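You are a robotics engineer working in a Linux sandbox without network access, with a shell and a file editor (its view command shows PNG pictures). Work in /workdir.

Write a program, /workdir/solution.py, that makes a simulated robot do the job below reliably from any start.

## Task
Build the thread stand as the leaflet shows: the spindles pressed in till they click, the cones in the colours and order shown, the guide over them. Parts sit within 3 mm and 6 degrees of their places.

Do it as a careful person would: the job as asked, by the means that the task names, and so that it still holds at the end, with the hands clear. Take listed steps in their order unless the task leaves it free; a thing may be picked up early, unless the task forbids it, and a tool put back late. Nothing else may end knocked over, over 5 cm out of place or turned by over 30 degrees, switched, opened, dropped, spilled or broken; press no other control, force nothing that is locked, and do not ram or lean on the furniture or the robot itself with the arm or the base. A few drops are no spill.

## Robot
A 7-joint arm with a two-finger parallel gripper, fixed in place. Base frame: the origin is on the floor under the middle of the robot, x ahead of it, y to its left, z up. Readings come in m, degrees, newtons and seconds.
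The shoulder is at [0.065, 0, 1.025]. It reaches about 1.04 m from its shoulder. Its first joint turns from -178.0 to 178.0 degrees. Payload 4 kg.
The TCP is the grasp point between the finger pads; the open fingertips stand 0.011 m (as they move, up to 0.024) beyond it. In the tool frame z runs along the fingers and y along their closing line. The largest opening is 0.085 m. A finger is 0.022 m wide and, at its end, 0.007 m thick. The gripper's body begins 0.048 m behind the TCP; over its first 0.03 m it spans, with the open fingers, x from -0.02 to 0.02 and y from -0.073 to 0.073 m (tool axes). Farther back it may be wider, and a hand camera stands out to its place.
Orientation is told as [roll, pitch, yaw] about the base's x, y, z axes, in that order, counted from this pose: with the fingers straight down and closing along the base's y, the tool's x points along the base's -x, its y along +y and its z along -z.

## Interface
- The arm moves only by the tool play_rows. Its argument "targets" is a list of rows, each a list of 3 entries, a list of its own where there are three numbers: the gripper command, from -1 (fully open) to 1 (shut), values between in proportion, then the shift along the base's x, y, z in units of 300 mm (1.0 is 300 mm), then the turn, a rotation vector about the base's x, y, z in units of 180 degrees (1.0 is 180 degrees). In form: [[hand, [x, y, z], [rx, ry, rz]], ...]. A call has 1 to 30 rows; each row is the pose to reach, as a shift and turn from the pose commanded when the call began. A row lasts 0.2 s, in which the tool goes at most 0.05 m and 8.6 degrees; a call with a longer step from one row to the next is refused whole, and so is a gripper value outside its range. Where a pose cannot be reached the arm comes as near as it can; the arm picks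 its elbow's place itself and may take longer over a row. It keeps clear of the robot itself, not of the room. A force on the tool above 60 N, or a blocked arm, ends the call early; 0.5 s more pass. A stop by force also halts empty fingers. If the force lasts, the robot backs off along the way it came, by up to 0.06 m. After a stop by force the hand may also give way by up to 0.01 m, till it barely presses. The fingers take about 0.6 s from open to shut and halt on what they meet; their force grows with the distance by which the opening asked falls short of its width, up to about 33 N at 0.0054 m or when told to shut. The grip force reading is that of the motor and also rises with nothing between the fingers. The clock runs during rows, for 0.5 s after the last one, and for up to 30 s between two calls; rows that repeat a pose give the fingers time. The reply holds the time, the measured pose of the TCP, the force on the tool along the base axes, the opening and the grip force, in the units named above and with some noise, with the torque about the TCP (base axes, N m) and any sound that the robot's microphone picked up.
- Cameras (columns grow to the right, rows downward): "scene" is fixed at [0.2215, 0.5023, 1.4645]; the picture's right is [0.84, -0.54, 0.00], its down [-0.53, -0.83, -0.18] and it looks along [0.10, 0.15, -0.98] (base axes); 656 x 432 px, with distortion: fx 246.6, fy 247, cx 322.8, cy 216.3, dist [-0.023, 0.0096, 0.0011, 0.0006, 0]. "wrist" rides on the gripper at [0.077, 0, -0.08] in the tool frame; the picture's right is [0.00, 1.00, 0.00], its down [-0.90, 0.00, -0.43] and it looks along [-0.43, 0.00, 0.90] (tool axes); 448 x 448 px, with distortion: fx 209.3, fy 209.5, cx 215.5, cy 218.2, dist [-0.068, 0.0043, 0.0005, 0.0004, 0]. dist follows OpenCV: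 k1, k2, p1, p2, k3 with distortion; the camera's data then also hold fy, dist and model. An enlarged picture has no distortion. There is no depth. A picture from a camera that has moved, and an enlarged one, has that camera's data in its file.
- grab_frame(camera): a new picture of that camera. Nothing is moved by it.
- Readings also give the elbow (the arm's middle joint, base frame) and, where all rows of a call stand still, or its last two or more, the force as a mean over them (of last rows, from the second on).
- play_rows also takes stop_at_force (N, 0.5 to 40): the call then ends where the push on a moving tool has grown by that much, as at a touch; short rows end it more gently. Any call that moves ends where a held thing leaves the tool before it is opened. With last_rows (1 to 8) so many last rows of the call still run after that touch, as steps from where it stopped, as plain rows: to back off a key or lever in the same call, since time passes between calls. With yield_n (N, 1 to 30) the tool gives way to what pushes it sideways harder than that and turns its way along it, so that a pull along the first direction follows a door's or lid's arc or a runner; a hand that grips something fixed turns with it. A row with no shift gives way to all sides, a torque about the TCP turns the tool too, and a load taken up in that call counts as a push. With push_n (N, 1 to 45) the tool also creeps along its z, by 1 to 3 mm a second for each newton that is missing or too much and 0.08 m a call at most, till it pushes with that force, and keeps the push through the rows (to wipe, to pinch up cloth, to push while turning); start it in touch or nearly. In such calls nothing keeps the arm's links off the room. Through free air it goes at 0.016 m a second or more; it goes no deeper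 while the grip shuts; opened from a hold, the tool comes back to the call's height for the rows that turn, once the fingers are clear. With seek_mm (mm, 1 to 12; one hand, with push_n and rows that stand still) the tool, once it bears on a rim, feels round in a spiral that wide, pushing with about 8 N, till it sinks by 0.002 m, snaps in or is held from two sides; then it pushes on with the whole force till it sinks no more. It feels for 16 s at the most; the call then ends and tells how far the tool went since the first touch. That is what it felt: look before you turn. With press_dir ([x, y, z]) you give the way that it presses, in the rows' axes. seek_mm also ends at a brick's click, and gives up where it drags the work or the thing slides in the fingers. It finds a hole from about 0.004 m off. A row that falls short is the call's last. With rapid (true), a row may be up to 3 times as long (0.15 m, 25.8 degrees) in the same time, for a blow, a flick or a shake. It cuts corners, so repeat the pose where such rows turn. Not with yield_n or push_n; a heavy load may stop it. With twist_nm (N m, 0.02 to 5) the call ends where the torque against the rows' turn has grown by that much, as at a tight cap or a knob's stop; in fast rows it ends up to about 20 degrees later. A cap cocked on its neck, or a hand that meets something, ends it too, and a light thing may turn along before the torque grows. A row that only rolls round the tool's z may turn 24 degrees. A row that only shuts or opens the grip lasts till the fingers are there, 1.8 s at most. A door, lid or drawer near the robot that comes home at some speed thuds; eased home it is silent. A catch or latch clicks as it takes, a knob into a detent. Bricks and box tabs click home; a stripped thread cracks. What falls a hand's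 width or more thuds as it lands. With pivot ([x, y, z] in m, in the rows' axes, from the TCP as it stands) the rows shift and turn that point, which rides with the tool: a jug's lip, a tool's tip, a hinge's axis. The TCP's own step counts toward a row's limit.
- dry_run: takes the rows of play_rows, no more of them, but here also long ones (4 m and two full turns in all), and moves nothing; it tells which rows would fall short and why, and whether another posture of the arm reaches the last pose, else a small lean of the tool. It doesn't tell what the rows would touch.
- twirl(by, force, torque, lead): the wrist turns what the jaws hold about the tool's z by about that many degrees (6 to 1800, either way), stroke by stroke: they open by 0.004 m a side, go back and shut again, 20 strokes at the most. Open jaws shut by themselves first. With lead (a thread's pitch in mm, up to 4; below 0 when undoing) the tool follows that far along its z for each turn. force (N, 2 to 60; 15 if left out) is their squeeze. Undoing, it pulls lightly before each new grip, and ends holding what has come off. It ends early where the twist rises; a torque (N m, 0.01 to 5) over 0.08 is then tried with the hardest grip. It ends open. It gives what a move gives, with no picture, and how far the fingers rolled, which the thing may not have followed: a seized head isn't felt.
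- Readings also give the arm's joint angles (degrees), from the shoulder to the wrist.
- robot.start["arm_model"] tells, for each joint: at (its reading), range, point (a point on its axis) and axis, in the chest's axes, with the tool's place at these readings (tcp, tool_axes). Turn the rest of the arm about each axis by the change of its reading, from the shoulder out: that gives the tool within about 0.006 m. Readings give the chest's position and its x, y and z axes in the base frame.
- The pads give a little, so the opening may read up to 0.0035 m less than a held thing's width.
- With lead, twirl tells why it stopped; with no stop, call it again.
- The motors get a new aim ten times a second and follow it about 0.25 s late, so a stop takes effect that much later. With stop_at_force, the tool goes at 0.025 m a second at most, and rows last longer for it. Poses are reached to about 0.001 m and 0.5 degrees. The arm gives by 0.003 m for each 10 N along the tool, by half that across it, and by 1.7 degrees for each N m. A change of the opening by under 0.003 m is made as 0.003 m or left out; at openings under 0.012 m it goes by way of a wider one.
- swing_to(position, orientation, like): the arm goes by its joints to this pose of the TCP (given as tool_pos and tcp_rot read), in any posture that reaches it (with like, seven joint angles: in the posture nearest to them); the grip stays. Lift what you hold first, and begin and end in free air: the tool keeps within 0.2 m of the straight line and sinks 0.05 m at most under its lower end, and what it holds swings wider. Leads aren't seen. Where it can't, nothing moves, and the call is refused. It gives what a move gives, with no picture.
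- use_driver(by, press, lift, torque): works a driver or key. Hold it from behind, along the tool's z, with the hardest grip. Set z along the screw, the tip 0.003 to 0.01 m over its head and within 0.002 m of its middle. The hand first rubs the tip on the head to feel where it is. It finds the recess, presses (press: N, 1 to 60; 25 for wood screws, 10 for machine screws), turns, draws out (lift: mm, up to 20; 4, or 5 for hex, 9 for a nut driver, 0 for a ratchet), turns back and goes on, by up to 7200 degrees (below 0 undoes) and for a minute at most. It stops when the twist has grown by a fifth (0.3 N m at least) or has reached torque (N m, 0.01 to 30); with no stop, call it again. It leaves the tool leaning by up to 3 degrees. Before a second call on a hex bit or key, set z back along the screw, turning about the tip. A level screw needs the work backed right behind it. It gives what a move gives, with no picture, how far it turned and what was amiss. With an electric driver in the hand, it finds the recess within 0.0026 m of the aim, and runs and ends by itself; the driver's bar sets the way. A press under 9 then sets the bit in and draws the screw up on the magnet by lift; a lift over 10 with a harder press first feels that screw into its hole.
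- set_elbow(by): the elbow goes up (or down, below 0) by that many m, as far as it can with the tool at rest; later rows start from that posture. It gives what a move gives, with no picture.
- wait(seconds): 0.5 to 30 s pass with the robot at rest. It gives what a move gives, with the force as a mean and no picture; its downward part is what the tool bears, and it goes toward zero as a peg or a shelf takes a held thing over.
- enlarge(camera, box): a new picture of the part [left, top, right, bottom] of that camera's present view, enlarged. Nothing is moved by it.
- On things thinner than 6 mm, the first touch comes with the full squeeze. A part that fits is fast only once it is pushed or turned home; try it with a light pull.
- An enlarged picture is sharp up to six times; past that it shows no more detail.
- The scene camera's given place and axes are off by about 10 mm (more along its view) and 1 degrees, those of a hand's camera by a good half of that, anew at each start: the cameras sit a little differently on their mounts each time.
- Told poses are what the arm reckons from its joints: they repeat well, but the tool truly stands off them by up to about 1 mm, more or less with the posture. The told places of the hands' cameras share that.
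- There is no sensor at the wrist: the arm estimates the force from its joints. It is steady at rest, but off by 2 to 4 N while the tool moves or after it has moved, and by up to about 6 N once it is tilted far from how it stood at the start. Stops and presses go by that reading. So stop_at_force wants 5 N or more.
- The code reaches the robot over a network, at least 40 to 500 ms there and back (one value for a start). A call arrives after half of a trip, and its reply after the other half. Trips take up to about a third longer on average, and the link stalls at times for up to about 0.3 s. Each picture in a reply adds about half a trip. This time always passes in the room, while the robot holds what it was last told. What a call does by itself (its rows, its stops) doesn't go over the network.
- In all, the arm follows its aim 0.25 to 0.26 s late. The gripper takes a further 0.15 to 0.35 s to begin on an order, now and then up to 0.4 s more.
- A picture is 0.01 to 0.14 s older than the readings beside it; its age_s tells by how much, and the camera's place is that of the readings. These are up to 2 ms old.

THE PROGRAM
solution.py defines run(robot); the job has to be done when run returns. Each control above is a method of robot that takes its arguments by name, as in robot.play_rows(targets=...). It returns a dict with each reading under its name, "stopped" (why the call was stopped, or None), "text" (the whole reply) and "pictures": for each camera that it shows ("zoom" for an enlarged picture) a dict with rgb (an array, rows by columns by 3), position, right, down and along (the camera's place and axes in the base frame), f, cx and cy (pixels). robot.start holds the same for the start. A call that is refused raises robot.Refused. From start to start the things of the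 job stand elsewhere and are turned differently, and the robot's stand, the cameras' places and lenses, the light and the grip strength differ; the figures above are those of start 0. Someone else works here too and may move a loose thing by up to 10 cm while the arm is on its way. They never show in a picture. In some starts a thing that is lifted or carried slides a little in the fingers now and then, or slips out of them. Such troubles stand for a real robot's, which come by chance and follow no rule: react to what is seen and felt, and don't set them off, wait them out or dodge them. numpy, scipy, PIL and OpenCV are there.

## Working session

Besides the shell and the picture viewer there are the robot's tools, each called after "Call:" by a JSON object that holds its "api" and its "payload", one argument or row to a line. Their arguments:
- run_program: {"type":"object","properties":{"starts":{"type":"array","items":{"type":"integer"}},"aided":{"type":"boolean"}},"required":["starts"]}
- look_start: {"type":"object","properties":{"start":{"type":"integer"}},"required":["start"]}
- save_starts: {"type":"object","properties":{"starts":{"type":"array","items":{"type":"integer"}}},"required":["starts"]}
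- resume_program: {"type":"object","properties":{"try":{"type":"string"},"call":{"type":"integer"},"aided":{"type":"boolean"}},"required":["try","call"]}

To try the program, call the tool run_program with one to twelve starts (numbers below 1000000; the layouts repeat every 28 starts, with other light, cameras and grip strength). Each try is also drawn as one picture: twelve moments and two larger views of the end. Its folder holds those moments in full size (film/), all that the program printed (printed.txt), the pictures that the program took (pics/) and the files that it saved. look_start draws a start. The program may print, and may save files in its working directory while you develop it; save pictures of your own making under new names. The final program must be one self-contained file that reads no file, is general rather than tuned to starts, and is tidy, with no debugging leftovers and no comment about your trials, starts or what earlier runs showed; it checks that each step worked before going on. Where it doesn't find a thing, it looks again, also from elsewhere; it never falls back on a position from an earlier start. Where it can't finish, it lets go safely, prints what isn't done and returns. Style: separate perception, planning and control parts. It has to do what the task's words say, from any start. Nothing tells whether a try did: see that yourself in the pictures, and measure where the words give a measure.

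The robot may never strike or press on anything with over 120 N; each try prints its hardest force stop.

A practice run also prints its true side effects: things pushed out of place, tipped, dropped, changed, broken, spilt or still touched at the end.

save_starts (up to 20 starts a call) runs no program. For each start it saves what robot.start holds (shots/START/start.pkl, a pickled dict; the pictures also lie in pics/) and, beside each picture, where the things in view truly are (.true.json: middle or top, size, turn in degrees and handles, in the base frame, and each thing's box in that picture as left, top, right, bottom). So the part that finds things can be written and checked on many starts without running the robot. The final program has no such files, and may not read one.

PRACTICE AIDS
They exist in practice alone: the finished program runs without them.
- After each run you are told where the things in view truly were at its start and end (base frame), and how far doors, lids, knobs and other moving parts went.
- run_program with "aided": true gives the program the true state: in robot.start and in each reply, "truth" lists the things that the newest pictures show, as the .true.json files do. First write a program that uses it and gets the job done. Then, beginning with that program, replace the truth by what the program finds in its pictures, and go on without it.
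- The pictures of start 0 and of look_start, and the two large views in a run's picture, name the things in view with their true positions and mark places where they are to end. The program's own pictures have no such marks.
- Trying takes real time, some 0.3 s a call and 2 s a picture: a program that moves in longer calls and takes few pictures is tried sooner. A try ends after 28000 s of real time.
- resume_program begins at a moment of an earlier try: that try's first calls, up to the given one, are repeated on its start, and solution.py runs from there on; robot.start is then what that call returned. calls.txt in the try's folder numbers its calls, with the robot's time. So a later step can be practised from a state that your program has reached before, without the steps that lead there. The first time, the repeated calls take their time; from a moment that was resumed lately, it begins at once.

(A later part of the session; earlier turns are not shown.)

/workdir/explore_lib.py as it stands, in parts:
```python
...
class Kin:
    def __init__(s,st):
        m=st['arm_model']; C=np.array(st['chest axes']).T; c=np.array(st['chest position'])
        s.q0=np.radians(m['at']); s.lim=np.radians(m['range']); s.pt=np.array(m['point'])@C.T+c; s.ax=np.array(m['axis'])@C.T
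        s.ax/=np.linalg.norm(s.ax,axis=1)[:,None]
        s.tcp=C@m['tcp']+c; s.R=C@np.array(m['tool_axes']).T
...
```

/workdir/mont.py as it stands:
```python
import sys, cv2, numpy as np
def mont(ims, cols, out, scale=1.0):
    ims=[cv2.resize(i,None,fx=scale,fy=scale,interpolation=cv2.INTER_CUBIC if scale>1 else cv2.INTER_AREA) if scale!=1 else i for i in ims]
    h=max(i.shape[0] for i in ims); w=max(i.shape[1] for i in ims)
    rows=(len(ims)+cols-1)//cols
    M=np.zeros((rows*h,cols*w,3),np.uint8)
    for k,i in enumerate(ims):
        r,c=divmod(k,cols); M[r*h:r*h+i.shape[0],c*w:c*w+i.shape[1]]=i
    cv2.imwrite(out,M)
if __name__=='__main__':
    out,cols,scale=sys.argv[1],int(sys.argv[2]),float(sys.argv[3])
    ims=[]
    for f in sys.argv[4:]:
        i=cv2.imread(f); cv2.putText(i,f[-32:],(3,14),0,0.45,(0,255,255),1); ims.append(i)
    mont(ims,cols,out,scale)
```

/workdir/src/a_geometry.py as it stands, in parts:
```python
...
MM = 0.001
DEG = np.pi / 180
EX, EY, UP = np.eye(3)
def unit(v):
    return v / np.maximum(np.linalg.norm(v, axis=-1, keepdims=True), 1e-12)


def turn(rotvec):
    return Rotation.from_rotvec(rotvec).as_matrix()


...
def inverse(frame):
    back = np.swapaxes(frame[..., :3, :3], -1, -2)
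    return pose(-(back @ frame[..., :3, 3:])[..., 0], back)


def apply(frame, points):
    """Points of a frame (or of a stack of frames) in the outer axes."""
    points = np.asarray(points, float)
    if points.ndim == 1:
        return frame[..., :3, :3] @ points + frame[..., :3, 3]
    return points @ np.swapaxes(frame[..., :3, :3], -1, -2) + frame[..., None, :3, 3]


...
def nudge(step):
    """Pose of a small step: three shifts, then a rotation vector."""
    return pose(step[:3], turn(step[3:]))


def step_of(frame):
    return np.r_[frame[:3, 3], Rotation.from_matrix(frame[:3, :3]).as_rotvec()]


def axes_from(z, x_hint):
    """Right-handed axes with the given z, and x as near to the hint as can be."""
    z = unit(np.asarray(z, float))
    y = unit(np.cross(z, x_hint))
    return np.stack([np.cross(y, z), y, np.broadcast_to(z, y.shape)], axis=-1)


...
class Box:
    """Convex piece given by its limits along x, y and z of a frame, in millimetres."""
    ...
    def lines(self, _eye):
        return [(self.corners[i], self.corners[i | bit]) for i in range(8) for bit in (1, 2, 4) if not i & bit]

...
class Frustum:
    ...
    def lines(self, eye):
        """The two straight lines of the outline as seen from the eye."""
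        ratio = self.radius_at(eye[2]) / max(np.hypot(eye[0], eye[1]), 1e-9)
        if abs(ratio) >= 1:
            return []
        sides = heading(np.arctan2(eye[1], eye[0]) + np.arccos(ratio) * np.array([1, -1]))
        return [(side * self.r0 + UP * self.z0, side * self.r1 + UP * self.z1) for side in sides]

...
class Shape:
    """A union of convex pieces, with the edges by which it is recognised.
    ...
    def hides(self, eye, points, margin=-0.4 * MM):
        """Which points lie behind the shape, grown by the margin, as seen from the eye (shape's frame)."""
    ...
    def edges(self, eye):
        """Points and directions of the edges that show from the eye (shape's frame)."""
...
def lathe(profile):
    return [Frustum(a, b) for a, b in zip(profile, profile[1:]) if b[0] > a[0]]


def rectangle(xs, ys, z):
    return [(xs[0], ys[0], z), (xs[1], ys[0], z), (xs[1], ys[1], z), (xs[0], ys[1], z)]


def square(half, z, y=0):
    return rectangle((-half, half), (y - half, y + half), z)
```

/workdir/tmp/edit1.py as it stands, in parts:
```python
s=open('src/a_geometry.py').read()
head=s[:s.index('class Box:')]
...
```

View /workdir/tmp/m1.png

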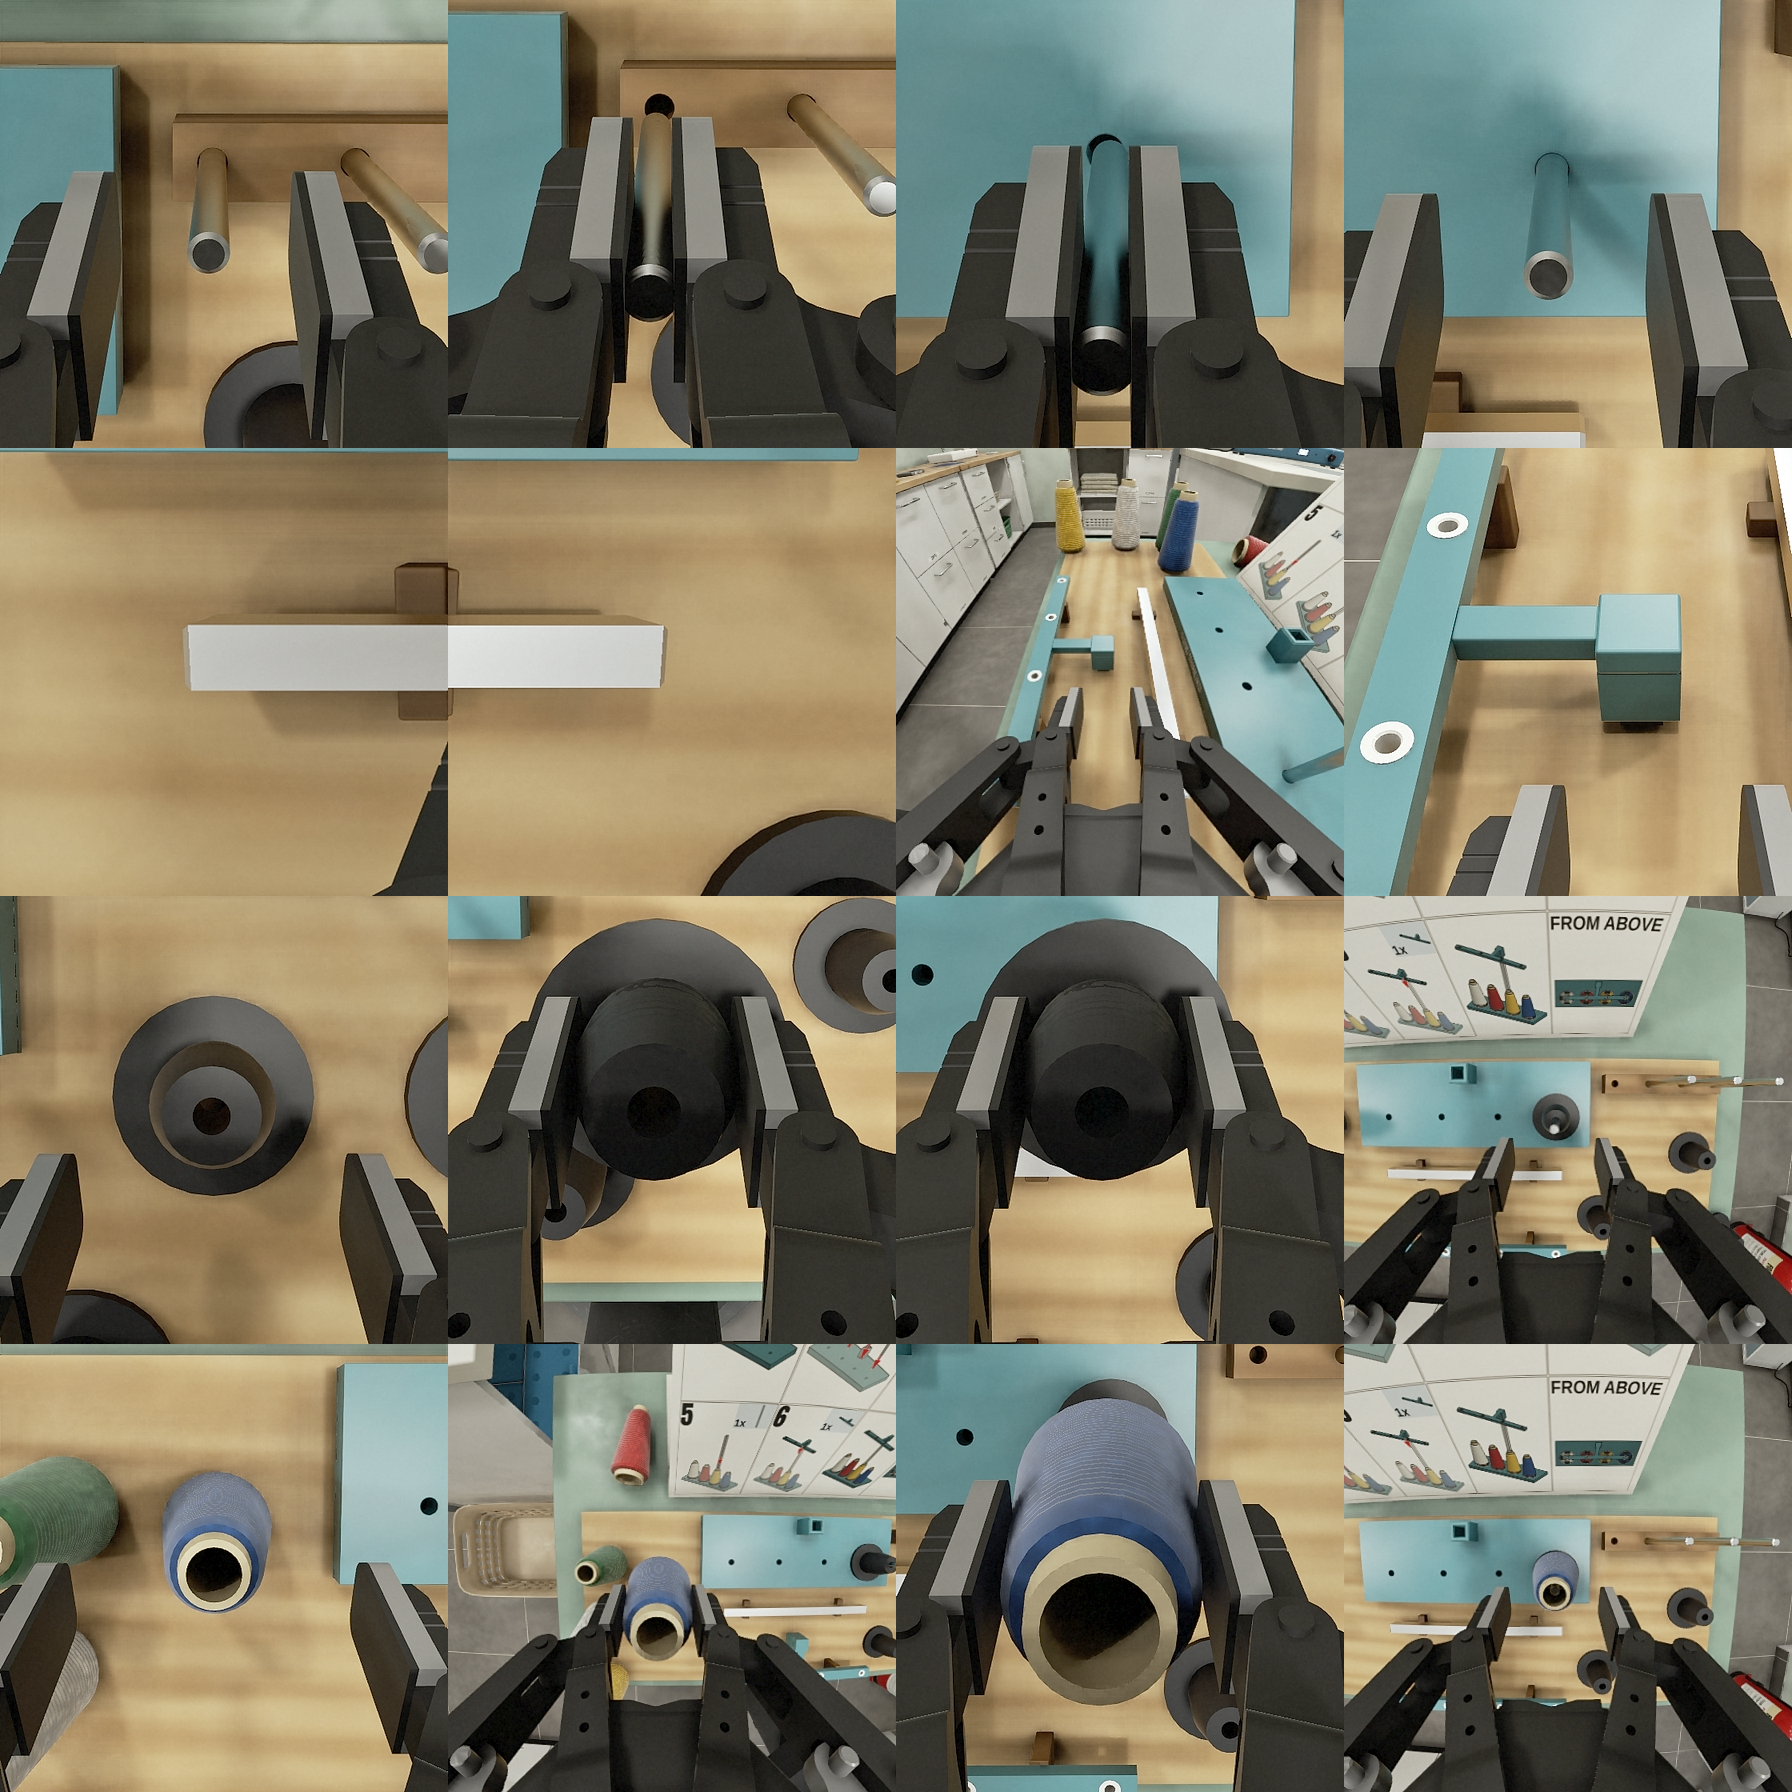

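```bash
cd /workdir && cat > src/b_kit.py <<'E'
from a_geometry import *  # LINK

# ------------------------------------------------------------------------------------------------------
# The kit, its board and the hand (figures in millimetres)
# ------------------------------------------------------------------------------------------------------

# The base's frame: origin under its middle, x along the row of holes, y toward the socket.
HOLES = [(x, -15) for x in (-111, -37, 37, 111)]
SOCKET_Y = 38.4
BASE_TOP = 18
BASE_PLATE = Box((-155, 155), (-55, 55), (0, BASE_TOP))
BASE = Shape([BASE_PLATE, Box((-11.3, 11.3), (SOCKET_Y - 11.3, SOCKET_Y + 11.3), (BASE_TOP, 46))], outlined=[],
             rings=[(x, y, BASE_TOP, 4.5) for x, y in HOLES], spacing=6,
             loops=[rectangle((-155, 155), (-55, 55), BASE_TOP), square(11.3, 45, SOCKET_Y), square(7.3, 46, SOCKET_Y)])

# The job board and what is fixed on it, in the frame of the base that it carries.
BOARD = Box((-340, 340), (-218, 62), (-10, 0))
RACK = Box((173, 327), (15, 39), (0, 22))
RESTS = ([Box((x - 6, x + 6), (-108, -76), (0, 8)) for x in (-80, 80)] + [Box((-5, 5), (-147, -137), (0, 6))]
         + [Box((x - 7, x + 7), (-204, -187), (0, 26)) for x in (-75, 75)])
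TABLE = Box((-520, 520), (-330, 420), (-60, -10))
FIXTURES = Shape([BOARD, RACK, *RESTS, TABLE])
WORK_AREA = np.array([(-410, 410), (-240, 310)]) * MM

# The leaflet's frame: origin in the middle of its lower edge, y toward its back.
LEAFLET_SIZE = (420, 281)
LEAFLET_FACE = pose(axes=turn(EX * 70 * DEG))
LEAFLET = Shape([Box((-210, 210), (0, LEAFLET_SIZE[1]), (-5, 0), LEAFLET_FACE),
                 Box((-210, 210), (0, 193), (0, 6)), Box((-150, 150), (70, 150), (0, 170))], outlined=[],
                loops=[apply(LEAFLET_FACE, rectangle((-210, 210), (0, LEAFLET_SIZE[1]), 0))], spacing=10)

SPINDLE = Shape(lathe([(0, 3), (1, 4), (109, 4), (110, 3)]), outlined=lathe([(1, 4), (109, 4)]),
                rings=[(0, 0, 110, 3), (0, 0, 109, 4), (0, 0, 1, 4), (0, 0, 0, 3)], spacing=5)
HOLDER = Shape(lathe([(0, 29.9), (4, 29.9), (4, 16.4), (25, 16.4), (40, 12)]),
               outlined=lathe([(4, 16.4), (25, 16.4), (40, 12)]),
               rings=[(0, 0, 0, 29.9), (0, 0, 4, 29.9), (0, 0, 40, 12), (0, 0, 40, 4.35), (0, 0, 0, 4.35)])
CONE = Shape(lathe([(0, 20), (6, 20), (6, 24), (10.5, 27.8), (98, 17), (102, 13.6), (102, 12.3), (110, 11.6)]),
             outlined=lathe([(10.5, 27.8), (98, 17)]),
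             rings=[(0, 0, 110, 11.6), (0, 0, 110, 8.6), (0, 0, 10.5, 27.8), (0, 0, 0, 20), (0, 0, 0, 17)])
MAST = Shape([Box((-6, 6), (-6, 6), (1, 239)), Box((-5, 5), (-5, 5), (0, 240))],
             outlined=[Box((-6, 6), (-6, 6), (1, 239))], loops=[square(5, 0), square(5, 240)], spacing=8)
GUIDE_CAP = Box((-10.3, 10.3), (-10.3, 10.3), (0, 28))
GUIDE = Shape([GUIDE_CAP, Box((-6, 6), (-46, -10), (20, 28)), Box((-125, 125), (-61.3, -45.3), (20, 28))],
              rings=[(x, -53.3, 28.4, r) for x, _ in HOLES for r in (5.6, 2.8)], spacing=6)


def fingertip(width):
    """How far the fingertips stand beyond the TCP at this opening (both in mm)."""
    return np.sqrt(57.5 ** 2 - (width / 2 - 5.7) ** 2) - 33


@lru_cache(maxsize=None)
def hand_shape(width):
    """The gripper, its camera and the wrist in the tool's frame, at an opening in whole millimetres."""
    def link(start, end, half_width, thickness):
        start, end = np.r_[0, start], np.r_[0, end]
        frame = pose(start * MM, axes_from(end - start, EX))
        ends = (-thickness / 2, np.linalg.norm(end - start) + thickness / 2)
        return Box((-half_width, half_width), (-thickness / 2, thickness / 2), ends, frame)

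    tip = fingertip(width)
    knuckle = np.array([width / 2 + 7.5, tip - 44.5])
    swing = 33.3 * DEG - np.arcsin((knuckle[0] - 13.2) / 57.5)
    crank = np.array([30.6, -83.5]) + 31.7 * np.array([np.cos(swing), np.sin(swing)])
    heel = knuckle + (18, -6.5)
    pieces = [Box((-30, 30), (-38, 38), (-80, -68)), Box((64, 92), (-14, 14), (-108, -83)),
              Box((20, 75), (-46, 46), (-172, -138)), *lathe([(-310, 47), (-135, 47), (-135, 39), (-78, 39)])]
    for side in ((1, 1), (-1, 1)):
        pieces += [Box((-11, 11), sorted([side[0] * width / 2, side[0] * (width / 2 + 7.5)]), (tip - 37.5, tip)),
                   link((knuckle + (2, 20)) * side, (knuckle + (3, 2)) * side, 12, 12),
                   link((knuckle + (5, 11)) * side, heel * side, 13.5, 13),
                   link(heel * side, crank * side, 13.5, 13),
                   link(np.multiply((13.2, -77.5), side), knuckle * side, 19.5, 13),
                   link(np.multiply((30.6, -83.5), side), crank * side, 12, 16)]
    return Shape(pieces)


@dataclass(eq=False)
class Kind:
    """What all parts of one sort have in common. Their z points up when they are in place."""
    name: str
    shape: Shape
    turns: int              # how many turns about z look alike (0: all of them)
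    reversible: bool        # whether either end may be the lower one
    rests: tuple            # tilts about x (degrees) at which it lies on a flat top
    holds: tuple            # (height, width) at which the fingers may take it, mm
    tilt: float             # best angle between the fingers' way and its axis, degrees
    entry: float            # travel from meeting its counterpart to sitting home, mm
    catch: float            # error across the axis that its counterpart still takes in, mm


SPINDLES = Kind("spindle", SPINDLE, 0, True, (0, 90), ((98, 8),), 20, 13, 1.5)
HOLDERS = Kind("cone holder", HOLDER, 0, False, (0, 116, 180), ((18, 33),), 25, 97, 1.3)
CONES = Kind("cone", CONE, 0, False, (0, 97), ((80, 39), (62, 43)), 20, 93, 4.0)
MASTS = Kind("mast", MAST, 4, True, (90,), ((140, 12), (165, 12)), 58, 28, 2.0)
GUIDES = Kind("guide", GUIDE, 1, False, (0, 21.4, 180), ((17, 20.6),), 20, 20, 2.0)


@dataclass(eq=False)
class Seat:
    """The place of one part in the finished stand, relative to the base or to the part that carries it."""
    kind: Kind
    offset: np.ndarray
    carrier: "Seat" = None
    colour: str = None
    part: "Part" = None

    @property
    def name(self):
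        return f"{self.colour} {self.kind.name}" if self.colour else self.kind.name


@dataclass(eq=False)
class Part:
    kind: Kind
    pose: np.ndarray
    colour: str = None

    @property
    def middle(self):
        return apply(self.pose, self.kind.shape.middle)


def stand_seats(cone_colours):
    """All seats in the order of the leaflet's steps; the colours are those of the cones from left to right."""
    spindles = [Seat(SPINDLES, pose(np.array([x, y, 5]) * MM)) for x, y in HOLES]
    holders = [Seat(HOLDERS, pose(UP * 13 * MM), spindle) for spindle in spindles]
    cones = [Seat(CONES, pose(UP * 17 * MM), spindle, colour) for spindle, colour in zip(spindles, cone_colours)]
    mast = Seat(MASTS, pose(np.array([0, SOCKET_Y, BASE_TOP]) * MM))
    return spindles + holders + cones + [mast, Seat(GUIDES, pose(UP * 220 * MM), mast)]
E
cat > src/c_vision.py <<'E'
from b_kit import *  # LINK

# ======================================================================================================
# Perception
# ======================================================================================================


@dataclass
class Camera:
    """A camera, with the correction (in its own frame) of the pose that is told for it."""
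    mount: np.ndarray = field(default_factory=lambda: np.eye(4))


class View:
    """One picture and what it takes to relate its pixels to the room."""

    def __init__(self, picture, camera, tool=None, hand=None):
        left, _, right = np.linalg.svd(np.column_stack([picture["right"], picture["down"], picture["along"]]))
        self.told = pose(picture["position"], left @ right)
        self.camera, self.tool = camera, tool
        self.covers = [] if hand is None else [(hand, tool)]
        self.focal = np.array([picture["f"], picture.get("fy", picture["f"])], float)
        self.centre = np.array([picture["cx"], picture["cy"]], float) - 0.5
        self.distortion = np.array(picture.get("dist", np.zeros(5)), float)
        self.rgb = np.asarray(picture["rgb"], np.float32)
        self.size = np.array(self.rgb.shape[1::-1])
        self.tone = cv2.GaussianBlur(255 * (self.rgb / 255) ** 0.75, (0, 0), 0.7)

    @property
    def pose(self):
        return self.told @ self.camera.mount

    @property
    def eye(self):
        return self.pose[:3, 3]

    def project(self, points):
        """Pixels of points; those beside or behind the camera fall far outside the picture."""
        local = (points - self.eye) @ self.pose[:3, :3]
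        x, y = np.moveaxis(np.clip(local[..., :2] / np.maximum(local[..., 2:], 1e-6), -1.9, 1.9), -1, 0)
        k1, k2, p1, p2, k3 = self.distortion
        r2 = x * x + y * y
        gain = 1 + np.minimum(r2, 3) * (k1 + np.minimum(r2, 3) * (k2 + r2 * k3))
        bent = [x * gain + 2 * p1 * x * y + p2 * (r2 + 2 * x * x), y * gain + p1 * (r2 + 2 * y * y) + 2 * p2 * x * y]
        return np.stack(bent, axis=-1) * self.focal + self.centre

    def on_level(self, pixels, height):
        """The points at a height that show at these pixels."""
        matrix = np.array([[self.focal[0], 0, self.centre[0]], [0, self.focal[1], self.centre[1]], [0, 0, 1]])
        flat = cv2.undistortPoints(np.asarray(pixels, float).reshape(-1, 1, 2), matrix, self.distortion)[:, 0]
        rays = np.c_[flat, np.ones(len(flat))] @ self.pose[:3, :3].T
        return self.eye + rays * (height - self.eye[2]) / np.minimum(rays[:, 2:], -1e-3)

    def frames(self, pixels, border=2):
        return ((pixels >= border) & (pixels <= self.size - 1 - border)).all(-1)

    def pixel_size(self, point):
        return np.linalg.norm(point - self.eye) / self.focal[0]

    def shows(self, points, covers=()):
        """Which points lie in the picture, clear of the hand and of the given (shape, pose) pairs."""
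        shown = self.frames(self.project(points))
        for shape, frame in [*self.covers, *covers]:
            if shown.any():
                back = inverse(frame)
                shown[shown] = ~shape.hides(apply(back, self.eye), apply(back, points[shown]), 0.4 * MM)
        return shown

    def sample(self, image, pixels):
        """Values of an image-sized array at pixels, which may be stacked in any way."""
        x, y = np.moveaxis(np.clip(np.rint(pixels), 0, self.size - 1).astype(int), -1, 0)
        return image[y, x]

    @cached_property
    def grain(self):
        """Per pixel, the way across the edge there as a complex number of twice its angle, near 0 in flat places."""
        slope = cv2.Sobel(self.tone, cv2.CV_32F, 1, 0) / 8 + 1j * cv2.Sobel(self.tone, cv2.CV_32F, 0, 1) / 8
        doubled, power = (slope ** 2).sum(-1), (np.abs(slope) ** 2).sum(-1)
        real, imaginary, power = (cv2.GaussianBlur(a, (0, 0), 0.8) for a in (doubled.real, doubled.imag, power))
        return (real + 1j * imaginary) / (power + 12)


class Outline:
    """The edge points of a shape at a pose that a view shows, with their pixels and the ways across them."""

    def __init__(self, view, shape, frame, covers=()):
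        local, ways = shape.edges(apply(inverse(frame), view.eye))
        shown = view.shows(apply(frame, local), covers)
        self.view, self.share, self.local = view, shown.mean(), local[shown]
        points = apply(frame, self.local)
        self.pixels = view.project(points)
        self.along = unit(view.project(points + ways[shown] @ frame[:3, :3].T * 1e-4) - self.pixels)
        self.across = self.along[:, ::-1] * (1, -1)
        self.pixel_size = view.pixel_size(apply(frame, shape.middle))
        self.offsets = self.strengths = None

    def seek(self, reach):
        """Notes for each point the strongest edges of the picture that run its way within reach (m)."""
        span = int(np.clip(reach / self.pixel_size, 2, 40))
        steps = np.arange(-span - 1, span + 1.1, 0.5)
        strip = (self.pixels[:, None, None] + self.across[:, None, None] * steps[:, None, None]
                 + self.along[:, None, None] * np.array([-1.2, 0, 1.2])[:, None]).astype(np.float32)
        strip = strip.reshape(len(strip), -1, 2)
        tones = cv2.remap(self.view.tone, strip, None, cv2.INTER_LINEAR, borderMode=cv2.BORDER_REPLICATE)
        tones = tones.reshape(len(strip), len(steps), 3, 3)
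        rise = np.linalg.norm((tones[:, 2:] - tones[:, :-2]).mean(2), axis=-1)
        drift = np.linalg.norm(tones[:, 1:-1, 2] - tones[:, 1:-1, 0], axis=-1) / 2.4
        before, here, after = rise[:, :-2], rise[:, 1:-1], rise[:, 2:]
        peaks = np.where((here >= before) & (here > after) & (here > 2.5 + 1.5 * drift[:, 1:-1]), here, 0)
        places = steps[2:-2] + 0.25 * np.clip((before - after) / np.minimum(before - 2 * here + after, -1e-6), -2, 2)
        best = np.argsort(-peaks, axis=1)[:, :4]
        self.offsets, self.strengths = np.take_along_axis(places, best, 1), np.take_along_axis(peaks, best, 1)

    def misfit(self, frame, tolerance):
        """Per point: its place, its distance from the likeliest edge (pixels), that distance's gradient, a weight."""
        points = apply(frame, self.local)
        moved = self.view.project(points[None] + np.vstack([np.zeros(3), np.eye(3) * 1e-5])[:, None])
        across = ((moved - self.pixels) * self.across).sum(-1)
        errors = across[0][:, None] - self.offsets
        scale = max(tolerance / self.pixel_size, 0.45)
        weights = np.sqrt(self.strengths / (self.strengths + 25)) / (1 + (errors / scale) ** 2) ** 2
        pick = np.arange(len(points)), weights.argmax(1)
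        noise = np.hypot(0.5 * scale, 0.15 * MM / self.pixel_size)
        return points, errors[pick], (across[1:] - across[0]).T / 1e-5, weights[pick] / (2 * noise) ** 2

    def support(self):
        """Per point, how well the picture bears it out, from -1 (an edge runs across it) to 1."""
        way = self.across[:, 0] + 1j * self.across[:, 1]
        return (self.view.sample(self.view.grain, self.pixels) * np.conj(way) ** 2).real


def outlines(views, shape, frame, covers=(), reach=None):
    found = [Outline(view, shape, frame, covers) for view in views]
    found = [outline for outline in found if len(outline.local) >= 5]
    if reach:
        for outline in found:
            outline.seek(reach)
    return found


def support(views, shape, frame, covers=()):
    """How well the views bear out a shape at a pose (0 if they don't show it), and the most of it that one shows."""
    seen = outlines(views, shape, frame, covers)
    if not seen:
        return 0.0, 0.0
    return np.concatenate([outline.support() for outline in seen]).mean(), max(outline.share for outline in seen)


def fit(views, shape, start, spread, covers=(), reach=6 * MM, about=None):
    """The pose of a shape, near the start, whose edges best match the views.

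    spread: how far off the start may be, as three shifts (mm) and three turns (degrees) in the frame `about`
    (by default level axes through the shape's middle). reach: how far from the start edges are looked for.
    """
    about = pose(apply(start, shape.middle)) if about is None else about
    stiffness = np.diag(1 / (np.array(spread, float) * np.repeat([MM, DEG], 3)) ** 2)
    step, frame = np.zeros(6), start
    while reach > 0.4 * MM:
        seen = outlines(views, shape, frame, covers, reach)
        for tolerance in reach * np.array([0.7, 0.45, 0.3, 0.2]):
            matrix, pull = stiffness.copy(), stiffness @ step
            for outline in seen:
                points, errors, gradients, weights = outline.misfit(frame, tolerance)
                arms = points - apply(about, step[:3])
                rows = np.c_[gradients @ about[:3, :3], np.cross(arms, gradients) @ about[:3, :3]]
                matrix += rows.T @ (rows * weights[:, None])
                pull += rows.T @ (errors * weights)
            step = step - np.linalg.solve(matrix, pull)
            frame = about @ nudge(step) @ inverse(about) @ start
        reach /= 2.2
    return frame


def calibrate(views, base, covers=(), reach=12 * MM):
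    """Corrects the mount of the views' camera together with the base's pose, which is returned."""
    camera = views[0].camera
    stiffness = np.diag(1 / np.r_[[8 * MM] * 3, [1 * DEG] * 3, [50 * MM] * 3, 0.1 * DEG, 0.1 * DEG, 5 * DEG] ** 2)
    while reach > 0.5 * MM:
        seen = outlines(views, BASE, base, covers, reach)
        for tolerance in reach * np.array([0.7, 0.45, 0.3, 0.2]):
            matrix = stiffness.copy()
            pull = stiffness @ np.r_[step_of(camera.mount), np.zeros(3), np.cross(UP, base[:3, 2])]
            for outline in seen:
                points, errors, gradients, weights = outline.misfit(base, tolerance)
                eye, axes = outline.view.eye, outline.view.pose[:3, :3]
                rows = np.c_[-gradients @ axes, -np.cross(points - eye, gradients) @ axes,
                             gradients, np.cross(points - base[:3, 3], gradients)]
                matrix += rows.T @ (rows * weights[:, None])
                pull += rows.T @ (errors * weights)
            step = -np.linalg.solve(matrix, pull)
            camera.mount = camera.mount @ nudge(step[:6])
            base = pose(base[:3, 3] + step[6:9], turn(step[9:]) @ base[:3, :3])
        reach /= 1.6
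    return base
E
cat > dv.py <<'E'
import sys,pickle,cv2,time,json,numpy as np
from c_vision import *
from mont import mont
np.set_printoptions(suppress=True,linewidth=170,precision=2)
def S(x): return nudge(np.r_[np.array(x[:3])*MM,np.array(x[3:6])*DEG])
def fmt(T): 
    s=step_of(T); return np.round(np.r_[s[:3]/MM,s[3:]/DEG],2)
def overlay(v,items,scale=1.5,covers=(),hand=False):
    im=cv2.resize((255*(v.rgb[...,::-1]/255.)**0.7).astype(np.uint8),None,fx=scale,fy=scale,interpolation=cv2.INTER_CUBIC)
    px=lambda u:tuple(int(x) for x in np.round(((u+.5)*scale-.5)*16))
    for sh,T in items:
        o=Outline(v,sh,T,[c for c in covers if c[1] is not T])
        if len(o.local):
            for u,s in zip(o.pixels,o.support()): cv2.circle(im,px(u),18,(0,255,0) if s>0.4 else (0,0,255),-1,cv2.LINE_AA,4)
    if hand:
        for sh,T in v.covers:
            for p in sh.pieces:
                if isinstance(p,Box):
                    for a,b in p.lines(None):
                        P=apply(T,a+(b-a)*np.linspace(0,1,8)[:,None])
                        if apply(inverse(v.pose),P)[:,2].min()>0.005: cv2.polylines(im,[np.array([px(u) for u in v.project(P)],np.int32)],False,(255,255,0),1,cv2.LINE_AA,4)
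    return im
def oldviews(run,idx,cam):
    L=pickle.load(open(f'runs/{run}/log.pkl','rb'))
    return [View(L[i]['pic'],cam,pose(L[i]['p'],L[i]['R']),hand_shape(round(L[i]['width']*1e3))) for i in idx]
E
cat > tmp/t1.py <<'E'
from dv import *
cam=Camera()
B=pose([0.232,0.515,0.75],turn(UP*-45*DEG))@pose([0,.078,0])
vs=oldviews('006_start0',(0,1,5,6,8,12,14,2,3),cam)
t=time.time(); b=calibrate(vs,B@S([3,-3,2,0,0,1])); print(time.time()-t,fmt(cam.mount),fmt(inverse(B)@b),[support([v],BASE,b) for v in vs])
pickle.dump((cam.mount,b),open('tmp/cal0.pkl','wb'))
v2=oldviews('010_start0',(2,7,9),cam)+oldviews('008_start0',(3,),cam)
mont([overlay(v,[(BASE,b),(FIXTURES,b)],1.3,hand=True) for v in (vs[1],vs[5],*v2)],3,'tmp/m1.png')
E
./py tmp/t1.py
```

```text
0.24135780334472656 [-2.01  4.67  2.97  0.03  0.73  0.17] [-2.35 -1.04 -8.51  0.02  0.04 -0.05] [(np.float64(0.8410102203531752), np.float64(1.0)), (np.float64(0.9034578057985381), np.float64(1.0)), (np.float64(0.4140515533399014), np.float64(0.995049504950495)), (np.float64(0.9424245722225661), np.float64(0.6881188118811881)), (np.float64(0.1909246012708139), np.float64(0.36318407960199006)), (np.float64(0.07549642901778726), np.float64(0.4577114427860697)), (np.float64(0.5630051283775106), np.float64(0.15920398009950248)), (np.float64(0.5416629369352169), np.float64(0.18932038834951456)), (np.float64(0.8292649088486751), np.float64(0.1407766990291262))]
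```

View /workdir/tmp/m1.png

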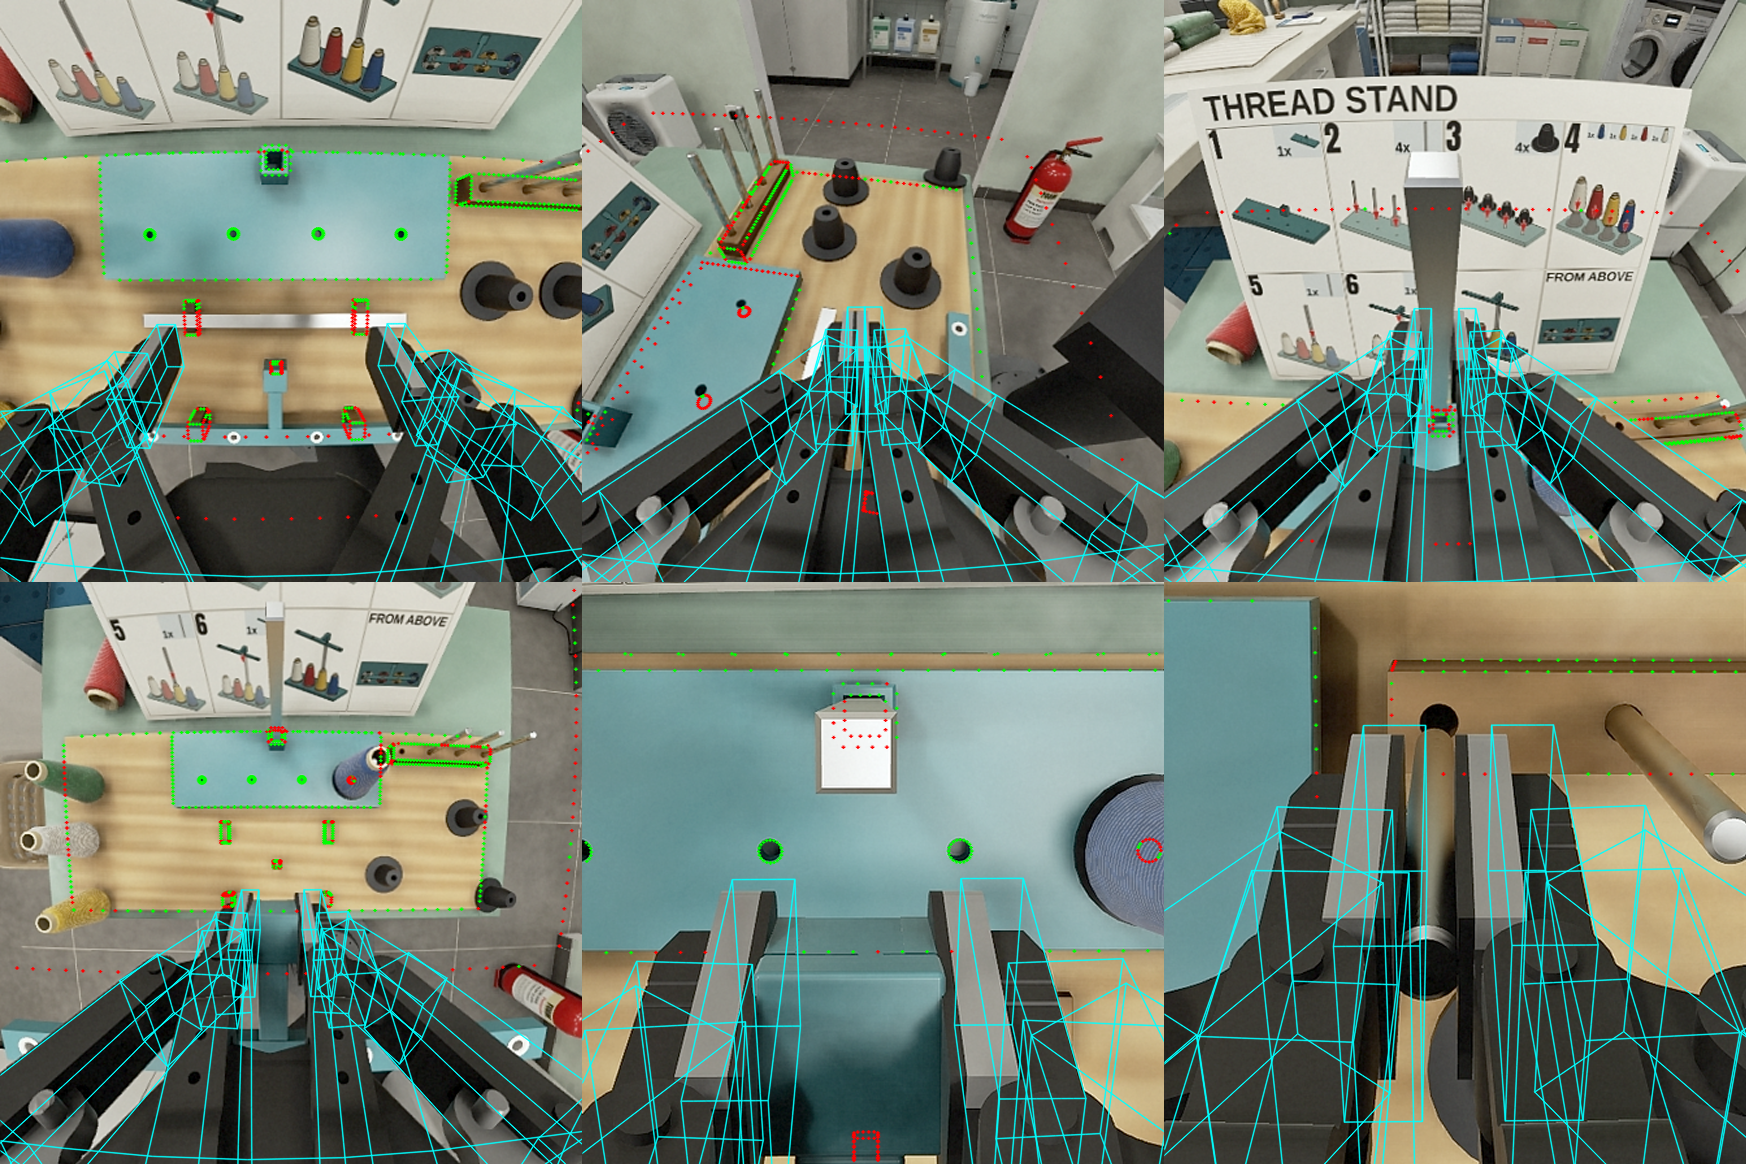

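```bash
cd /workdir && cat > tmp/edit2.py <<'E'
s=open('src/b_kit.py').read()
s=s.replace("Box((-30, 30), (-38, 38), (-80, -68)), Box((64, 92), (-14, 14), (-108, -83)),","Box((-19, 19), (-28, 28), (-62, -48)), Box((-20, 20), (-40, 40), (-80, -60)),\n              Box((64, 92), (-14, 14), (-108, -83)),")
open('src/b_kit.py','w').write(s)
s=open('src/c_vision.py').read()
s=s[:s.index('def calibrate')]+'''def calibrate(views, base, covers=()):
    """Corrects the mount of the views' camera together with the base's pose, which is returned."""
    camera = views[0].camera
    stiffness = np.diag(1 / np.r_[[8 * MM] * 3, [1 * DEG] * 3, [50 * MM] * 3, 0.05 * DEG, 0.05 * DEG, 5 * DEG] ** 2)
    apart = [fit([view], BASE, base, (12, 12, 12, 1, 1, 2), covers, reach=25 * MM) for view in views]
    for tolerances in ((30, 15, 8, 4, 2, 1), (1.5, 1, 0.6, 0.4), (0.6, 0.4, 0.3, 0.2)):
        seen = [outline for view, frame in zip(views, apart) for outline in outlines([view], BASE, frame, covers, 2 * MM)]
        for tolerance in tolerances:
            matrix = stiffness.copy()
            pull = stiffness @ np.r_[step_of(camera.mount), np.zeros(3), np.cross(UP, base[:3, 2])]
            for outline in seen:
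                points, errors, gradients, weights = outline.misfit(base, tolerance * MM)
                eye, axes = outline.view.eye, outline.view.pose[:3, :3]
                rows = np.c_[-gradients @ axes, -np.cross(points - eye, gradients) @ axes,
                             gradients, np.cross(points - base[:3, 3], gradients)]
                weights = weights * tolerance ** 2 if tolerance > 1 else weights
                matrix += rows.T @ (rows * weights[:, None])
                pull += rows.T @ (errors * weights)
            step = -np.linalg.solve(matrix, pull)
            camera.mount = camera.mount @ nudge(step[:6])
            base = pose(base[:3, 3] + step[6:9], turn(step[9:]) @ base[:3, :3])
        apart = [base] * len(views)
    return base
'''
open('src/c_vision.py','w').write(s)
E
python3 tmp/edit2.py; sed -i 's/\[support(\[v\],BASE,b) for v in vs\]/np.array([support([v],BASE,b) for v in vs]).T/' tmp/t1.py; ./py tmp/t1.py
```

```text
0.35159969329833984 [-1.84 -0.36  1.92 -0.11  0.13 -0.18] [-1.68  0.69 -1.77  0.02 -0.    0.12] [[0.37 0.32 0.29 0.42 0.26 0.18 0.24 0.53 0.  ]
 [1.   1.   1.   0.68 0.33 0.45 0.17 0.18 0.14]]
```

View /workdir/tmp/m1.png

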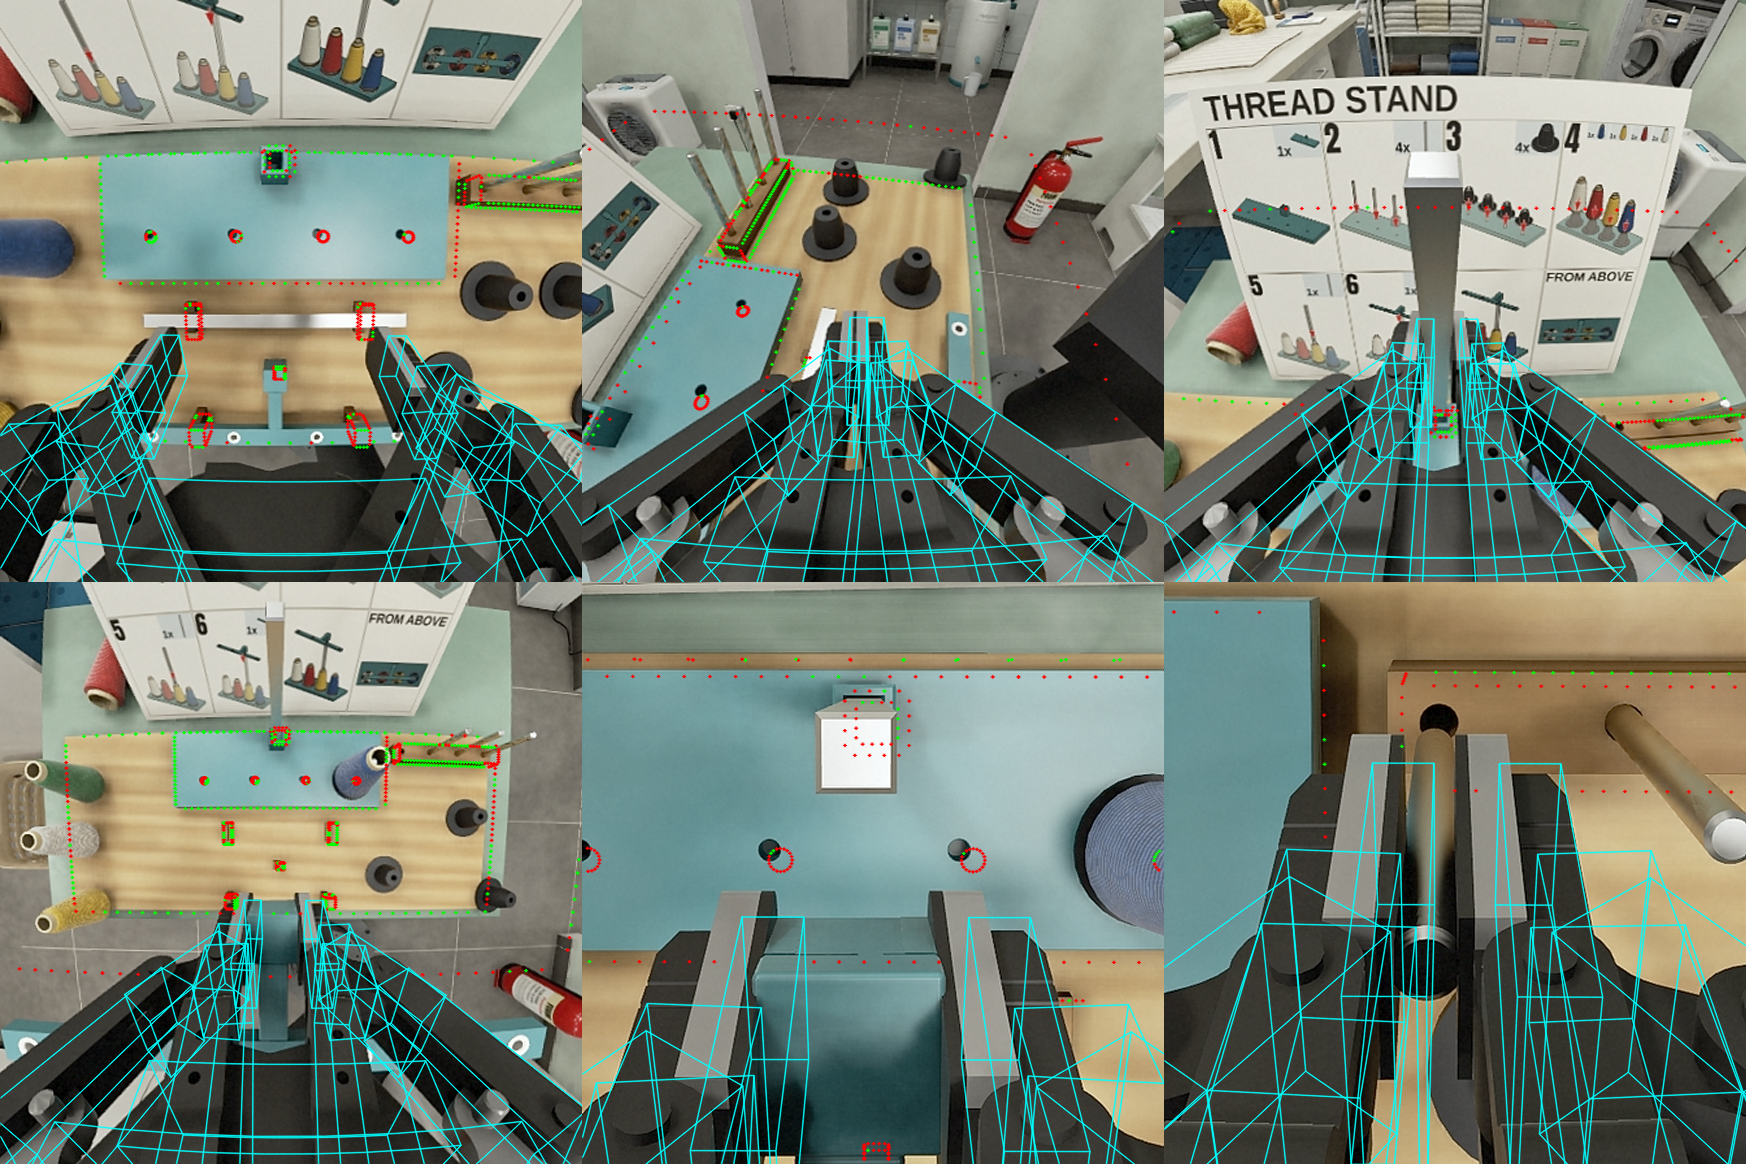

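```bash
cd /workdir && cat > tmp/edit3.py <<'E'
s=open('src/a_geometry.py').read()
s=s.replace("return pose(step[:3], turn(step[3:]))","return pose(step[..., :3], turn(step[..., 3:]))")
open('src/a_geometry.py','w').write(s)
s=open('src/c_vision.py').read()
s=s.replace('''        self.tone = cv2.GaussianBlur(255 * (self.rgb / 255) ** 0.75, (0, 0), 0.7)
''','''        self.tone = cv2.GaussianBlur(255 * (self.rgb / 255) ** 0.75, (0, 0), 0.7)
        self.edge_maps = {}
''')
s=s.replace('''        return (real + 1j * imaginary) / (power + 12)
''','''        return (real + 1j * imaginary) / (power + 12)

    def edge_near(self, pixels, across, slack):
        """How clearly an edge with the given way across it passes within `slack` pixels, from 0 to 1."""
        slack = int(min(slack, 16))
        if slack not in self.edge_maps:
            disc = cv2.getStructuringElement(cv2.MORPH_ELLIPSE, (2 * slack + 1, 2 * slack + 1))
            fits = [(self.grain * np.exp(-1j * k * np.pi / 6)).real.astype(np.float32) for k in range(12)]
            self.edge_maps[slack] = np.stack([cv2.dilate(np.maximum(fit, 0) ** 3, disc) for fit in fits])
        x, y = np.moveaxis(np.clip(np.rint(pixels), 0, self.size - 1).astype(int), -1, 0)
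        way = np.rint(np.arctan2(across[..., 1], across[..., 0]) * 12 / np.pi).astype(int) % 12
        return self.edge_maps[slack][way, y, x] * self.frames(pixels)
''')
a=s.index('def fit(views'); b=s.index('def calibrate')
s=s[:a]+'''class Guess:
    """Where a thing is expected: a pose, and how far off it may be.

    spread: three shifts (mm) and three turns (degrees) in the frame `about`; a point stands for level axes there.
    """

    def __init__(self, frame, spread, about):
        self.frame = frame
        self.spread = np.array(spread, float) * np.repeat([MM, DEG], 3)
        self.about = about if np.ndim(about) == 2 else pose(about)

    def at(self, steps):
        return self.about @ nudge(steps) @ inverse(self.about) @ self.frame

    def play(self, shape):
        """About how far the shape's points may be from where they are expected."""
        arm = np.linalg.norm(apply(self.frame, shape.middle) - self.about[:3, 3]) + 0.6 * shape.radius
        return np.hypot(self.spread[:3].max(), arm * self.spread[3:].max())


def scan(views, shape, guess, covers, count=4):
    """A few distinct steps from the guess at which the shape's edges lie near edges of the views."""
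    seen = outlines(views, shape, guess.frame, covers)
    random = np.random.default_rng(0)
    steps = random.normal(size=(1500, 6))
    play = guess.play(shape)
    for slack in (0.4, 0.2, 0.1):
        frames, scores = guess.at(steps * guess.spread), -0.002 * (steps ** 2).sum(1)
        for outline in seen:
            some = slice(None, None, len(outline.local) * len(seen) // 120 + 1)
            pixels = outline.view.project(apply(frames, outline.local[some]))
            near = outline.view.edge_near(pixels, outline.across[some], slack * play / outline.pixel_size)
            scores += near.mean(1) / len(seen)
        best = distinct(steps[np.argsort(-scores)[:300]], 2 * slack, 24, guess, shape, play)
        steps = np.vstack([best, np.repeat(best, 30, axis=0) + random.normal(size=(30 * len(best), 6)) * slack])
    return best[:count] * guess.spread


def distinct(steps, share, count, guess, shape, play):
    """The first steps, in units of the guess's spread, that put the shape at places apart from each other."""
    ends = apply(guess.at(steps * guess.spread), [shape.low, shape.high])
    kept, left = [], np.ones(len(steps), bool)
    while left.any() and len(kept) < count:
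        kept.append(left.argmax())
        left &= np.linalg.norm(ends - ends[kept[-1]], axis=-1).max(1) > share * play
    return steps[kept]


def refine(views, shape, guess, covers, step, reach):
    """The step from the guess, near the given one, at which the shape's edges best match the views."""
    stiffness, axes = np.diag(1 / guess.spread ** 2), guess.about[:3, :3]
    while reach > 0.4 * MM:
        seen = outlines(views, shape, guess.at(step), covers, reach)
        for tolerance in reach * np.array([0.6, 0.4, 0.3, 0.2]):
            matrix, pull, frame = stiffness.copy(), stiffness @ step, guess.at(step)
            for outline in seen:
                points, errors, gradients, weights = outline.misfit(frame, tolerance)
                rows = np.c_[gradients @ axes, np.cross(points - apply(guess.about, step[:3]), gradients) @ axes]
                matrix += rows.T @ (rows * weights[:, None])
                pull += rows.T @ (errors * weights)
            step = step - np.linalg.solve(matrix, pull)
        reach /= 2.2
    return step


def locate(views, shape, guess, covers=()):
    """The pose near the guess that the views bear out best, and how well they do."""
    reach = np.clip(0.4 * guess.play(shape), 1.2 * MM, 4 * MM)
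    found = []
    for step in [np.zeros(6), *scan(views, shape, guess, covers)]:
        step = refine(views, shape, guess, covers, step, reach)
        borne = support(views, shape, guess.at(step), covers)[0]
        found.append((borne - 0.004 * ((step / guess.spread) ** 2).sum(), borne, guess.at(step)))
    _, borne, frame = max(found, key=lambda entry: entry[0])
    return frame, borne


'''+s[b:]
s=s.replace("apart = [fit([view], BASE, base, (12, 12, 12, 1, 1, 2), covers, reach=25 * MM) for view in views]","apart = [locate([view], BASE, Guess(base, (8, 8, 8, 0.7, 0.7, 1), base), covers)[0] for view in views]")
open('src/c_vision.py','w').write(s)
E
python3 tmp/edit3.py; ./py tmp/t1.py
```

```text
2.2875218391418457 [-1.91 -1.    1.96 -0.13  0.22 -0.09] [-1.24  1.18 -1.79  0.02 -0.01  0.07] [[ 0.39  0.32  0.29  0.41  0.21  0.2   0.23  0.51 -0.01]
 [ 1.    1.    1.    0.68  0.33  0.45  0.17  0.18  0.14]]
```

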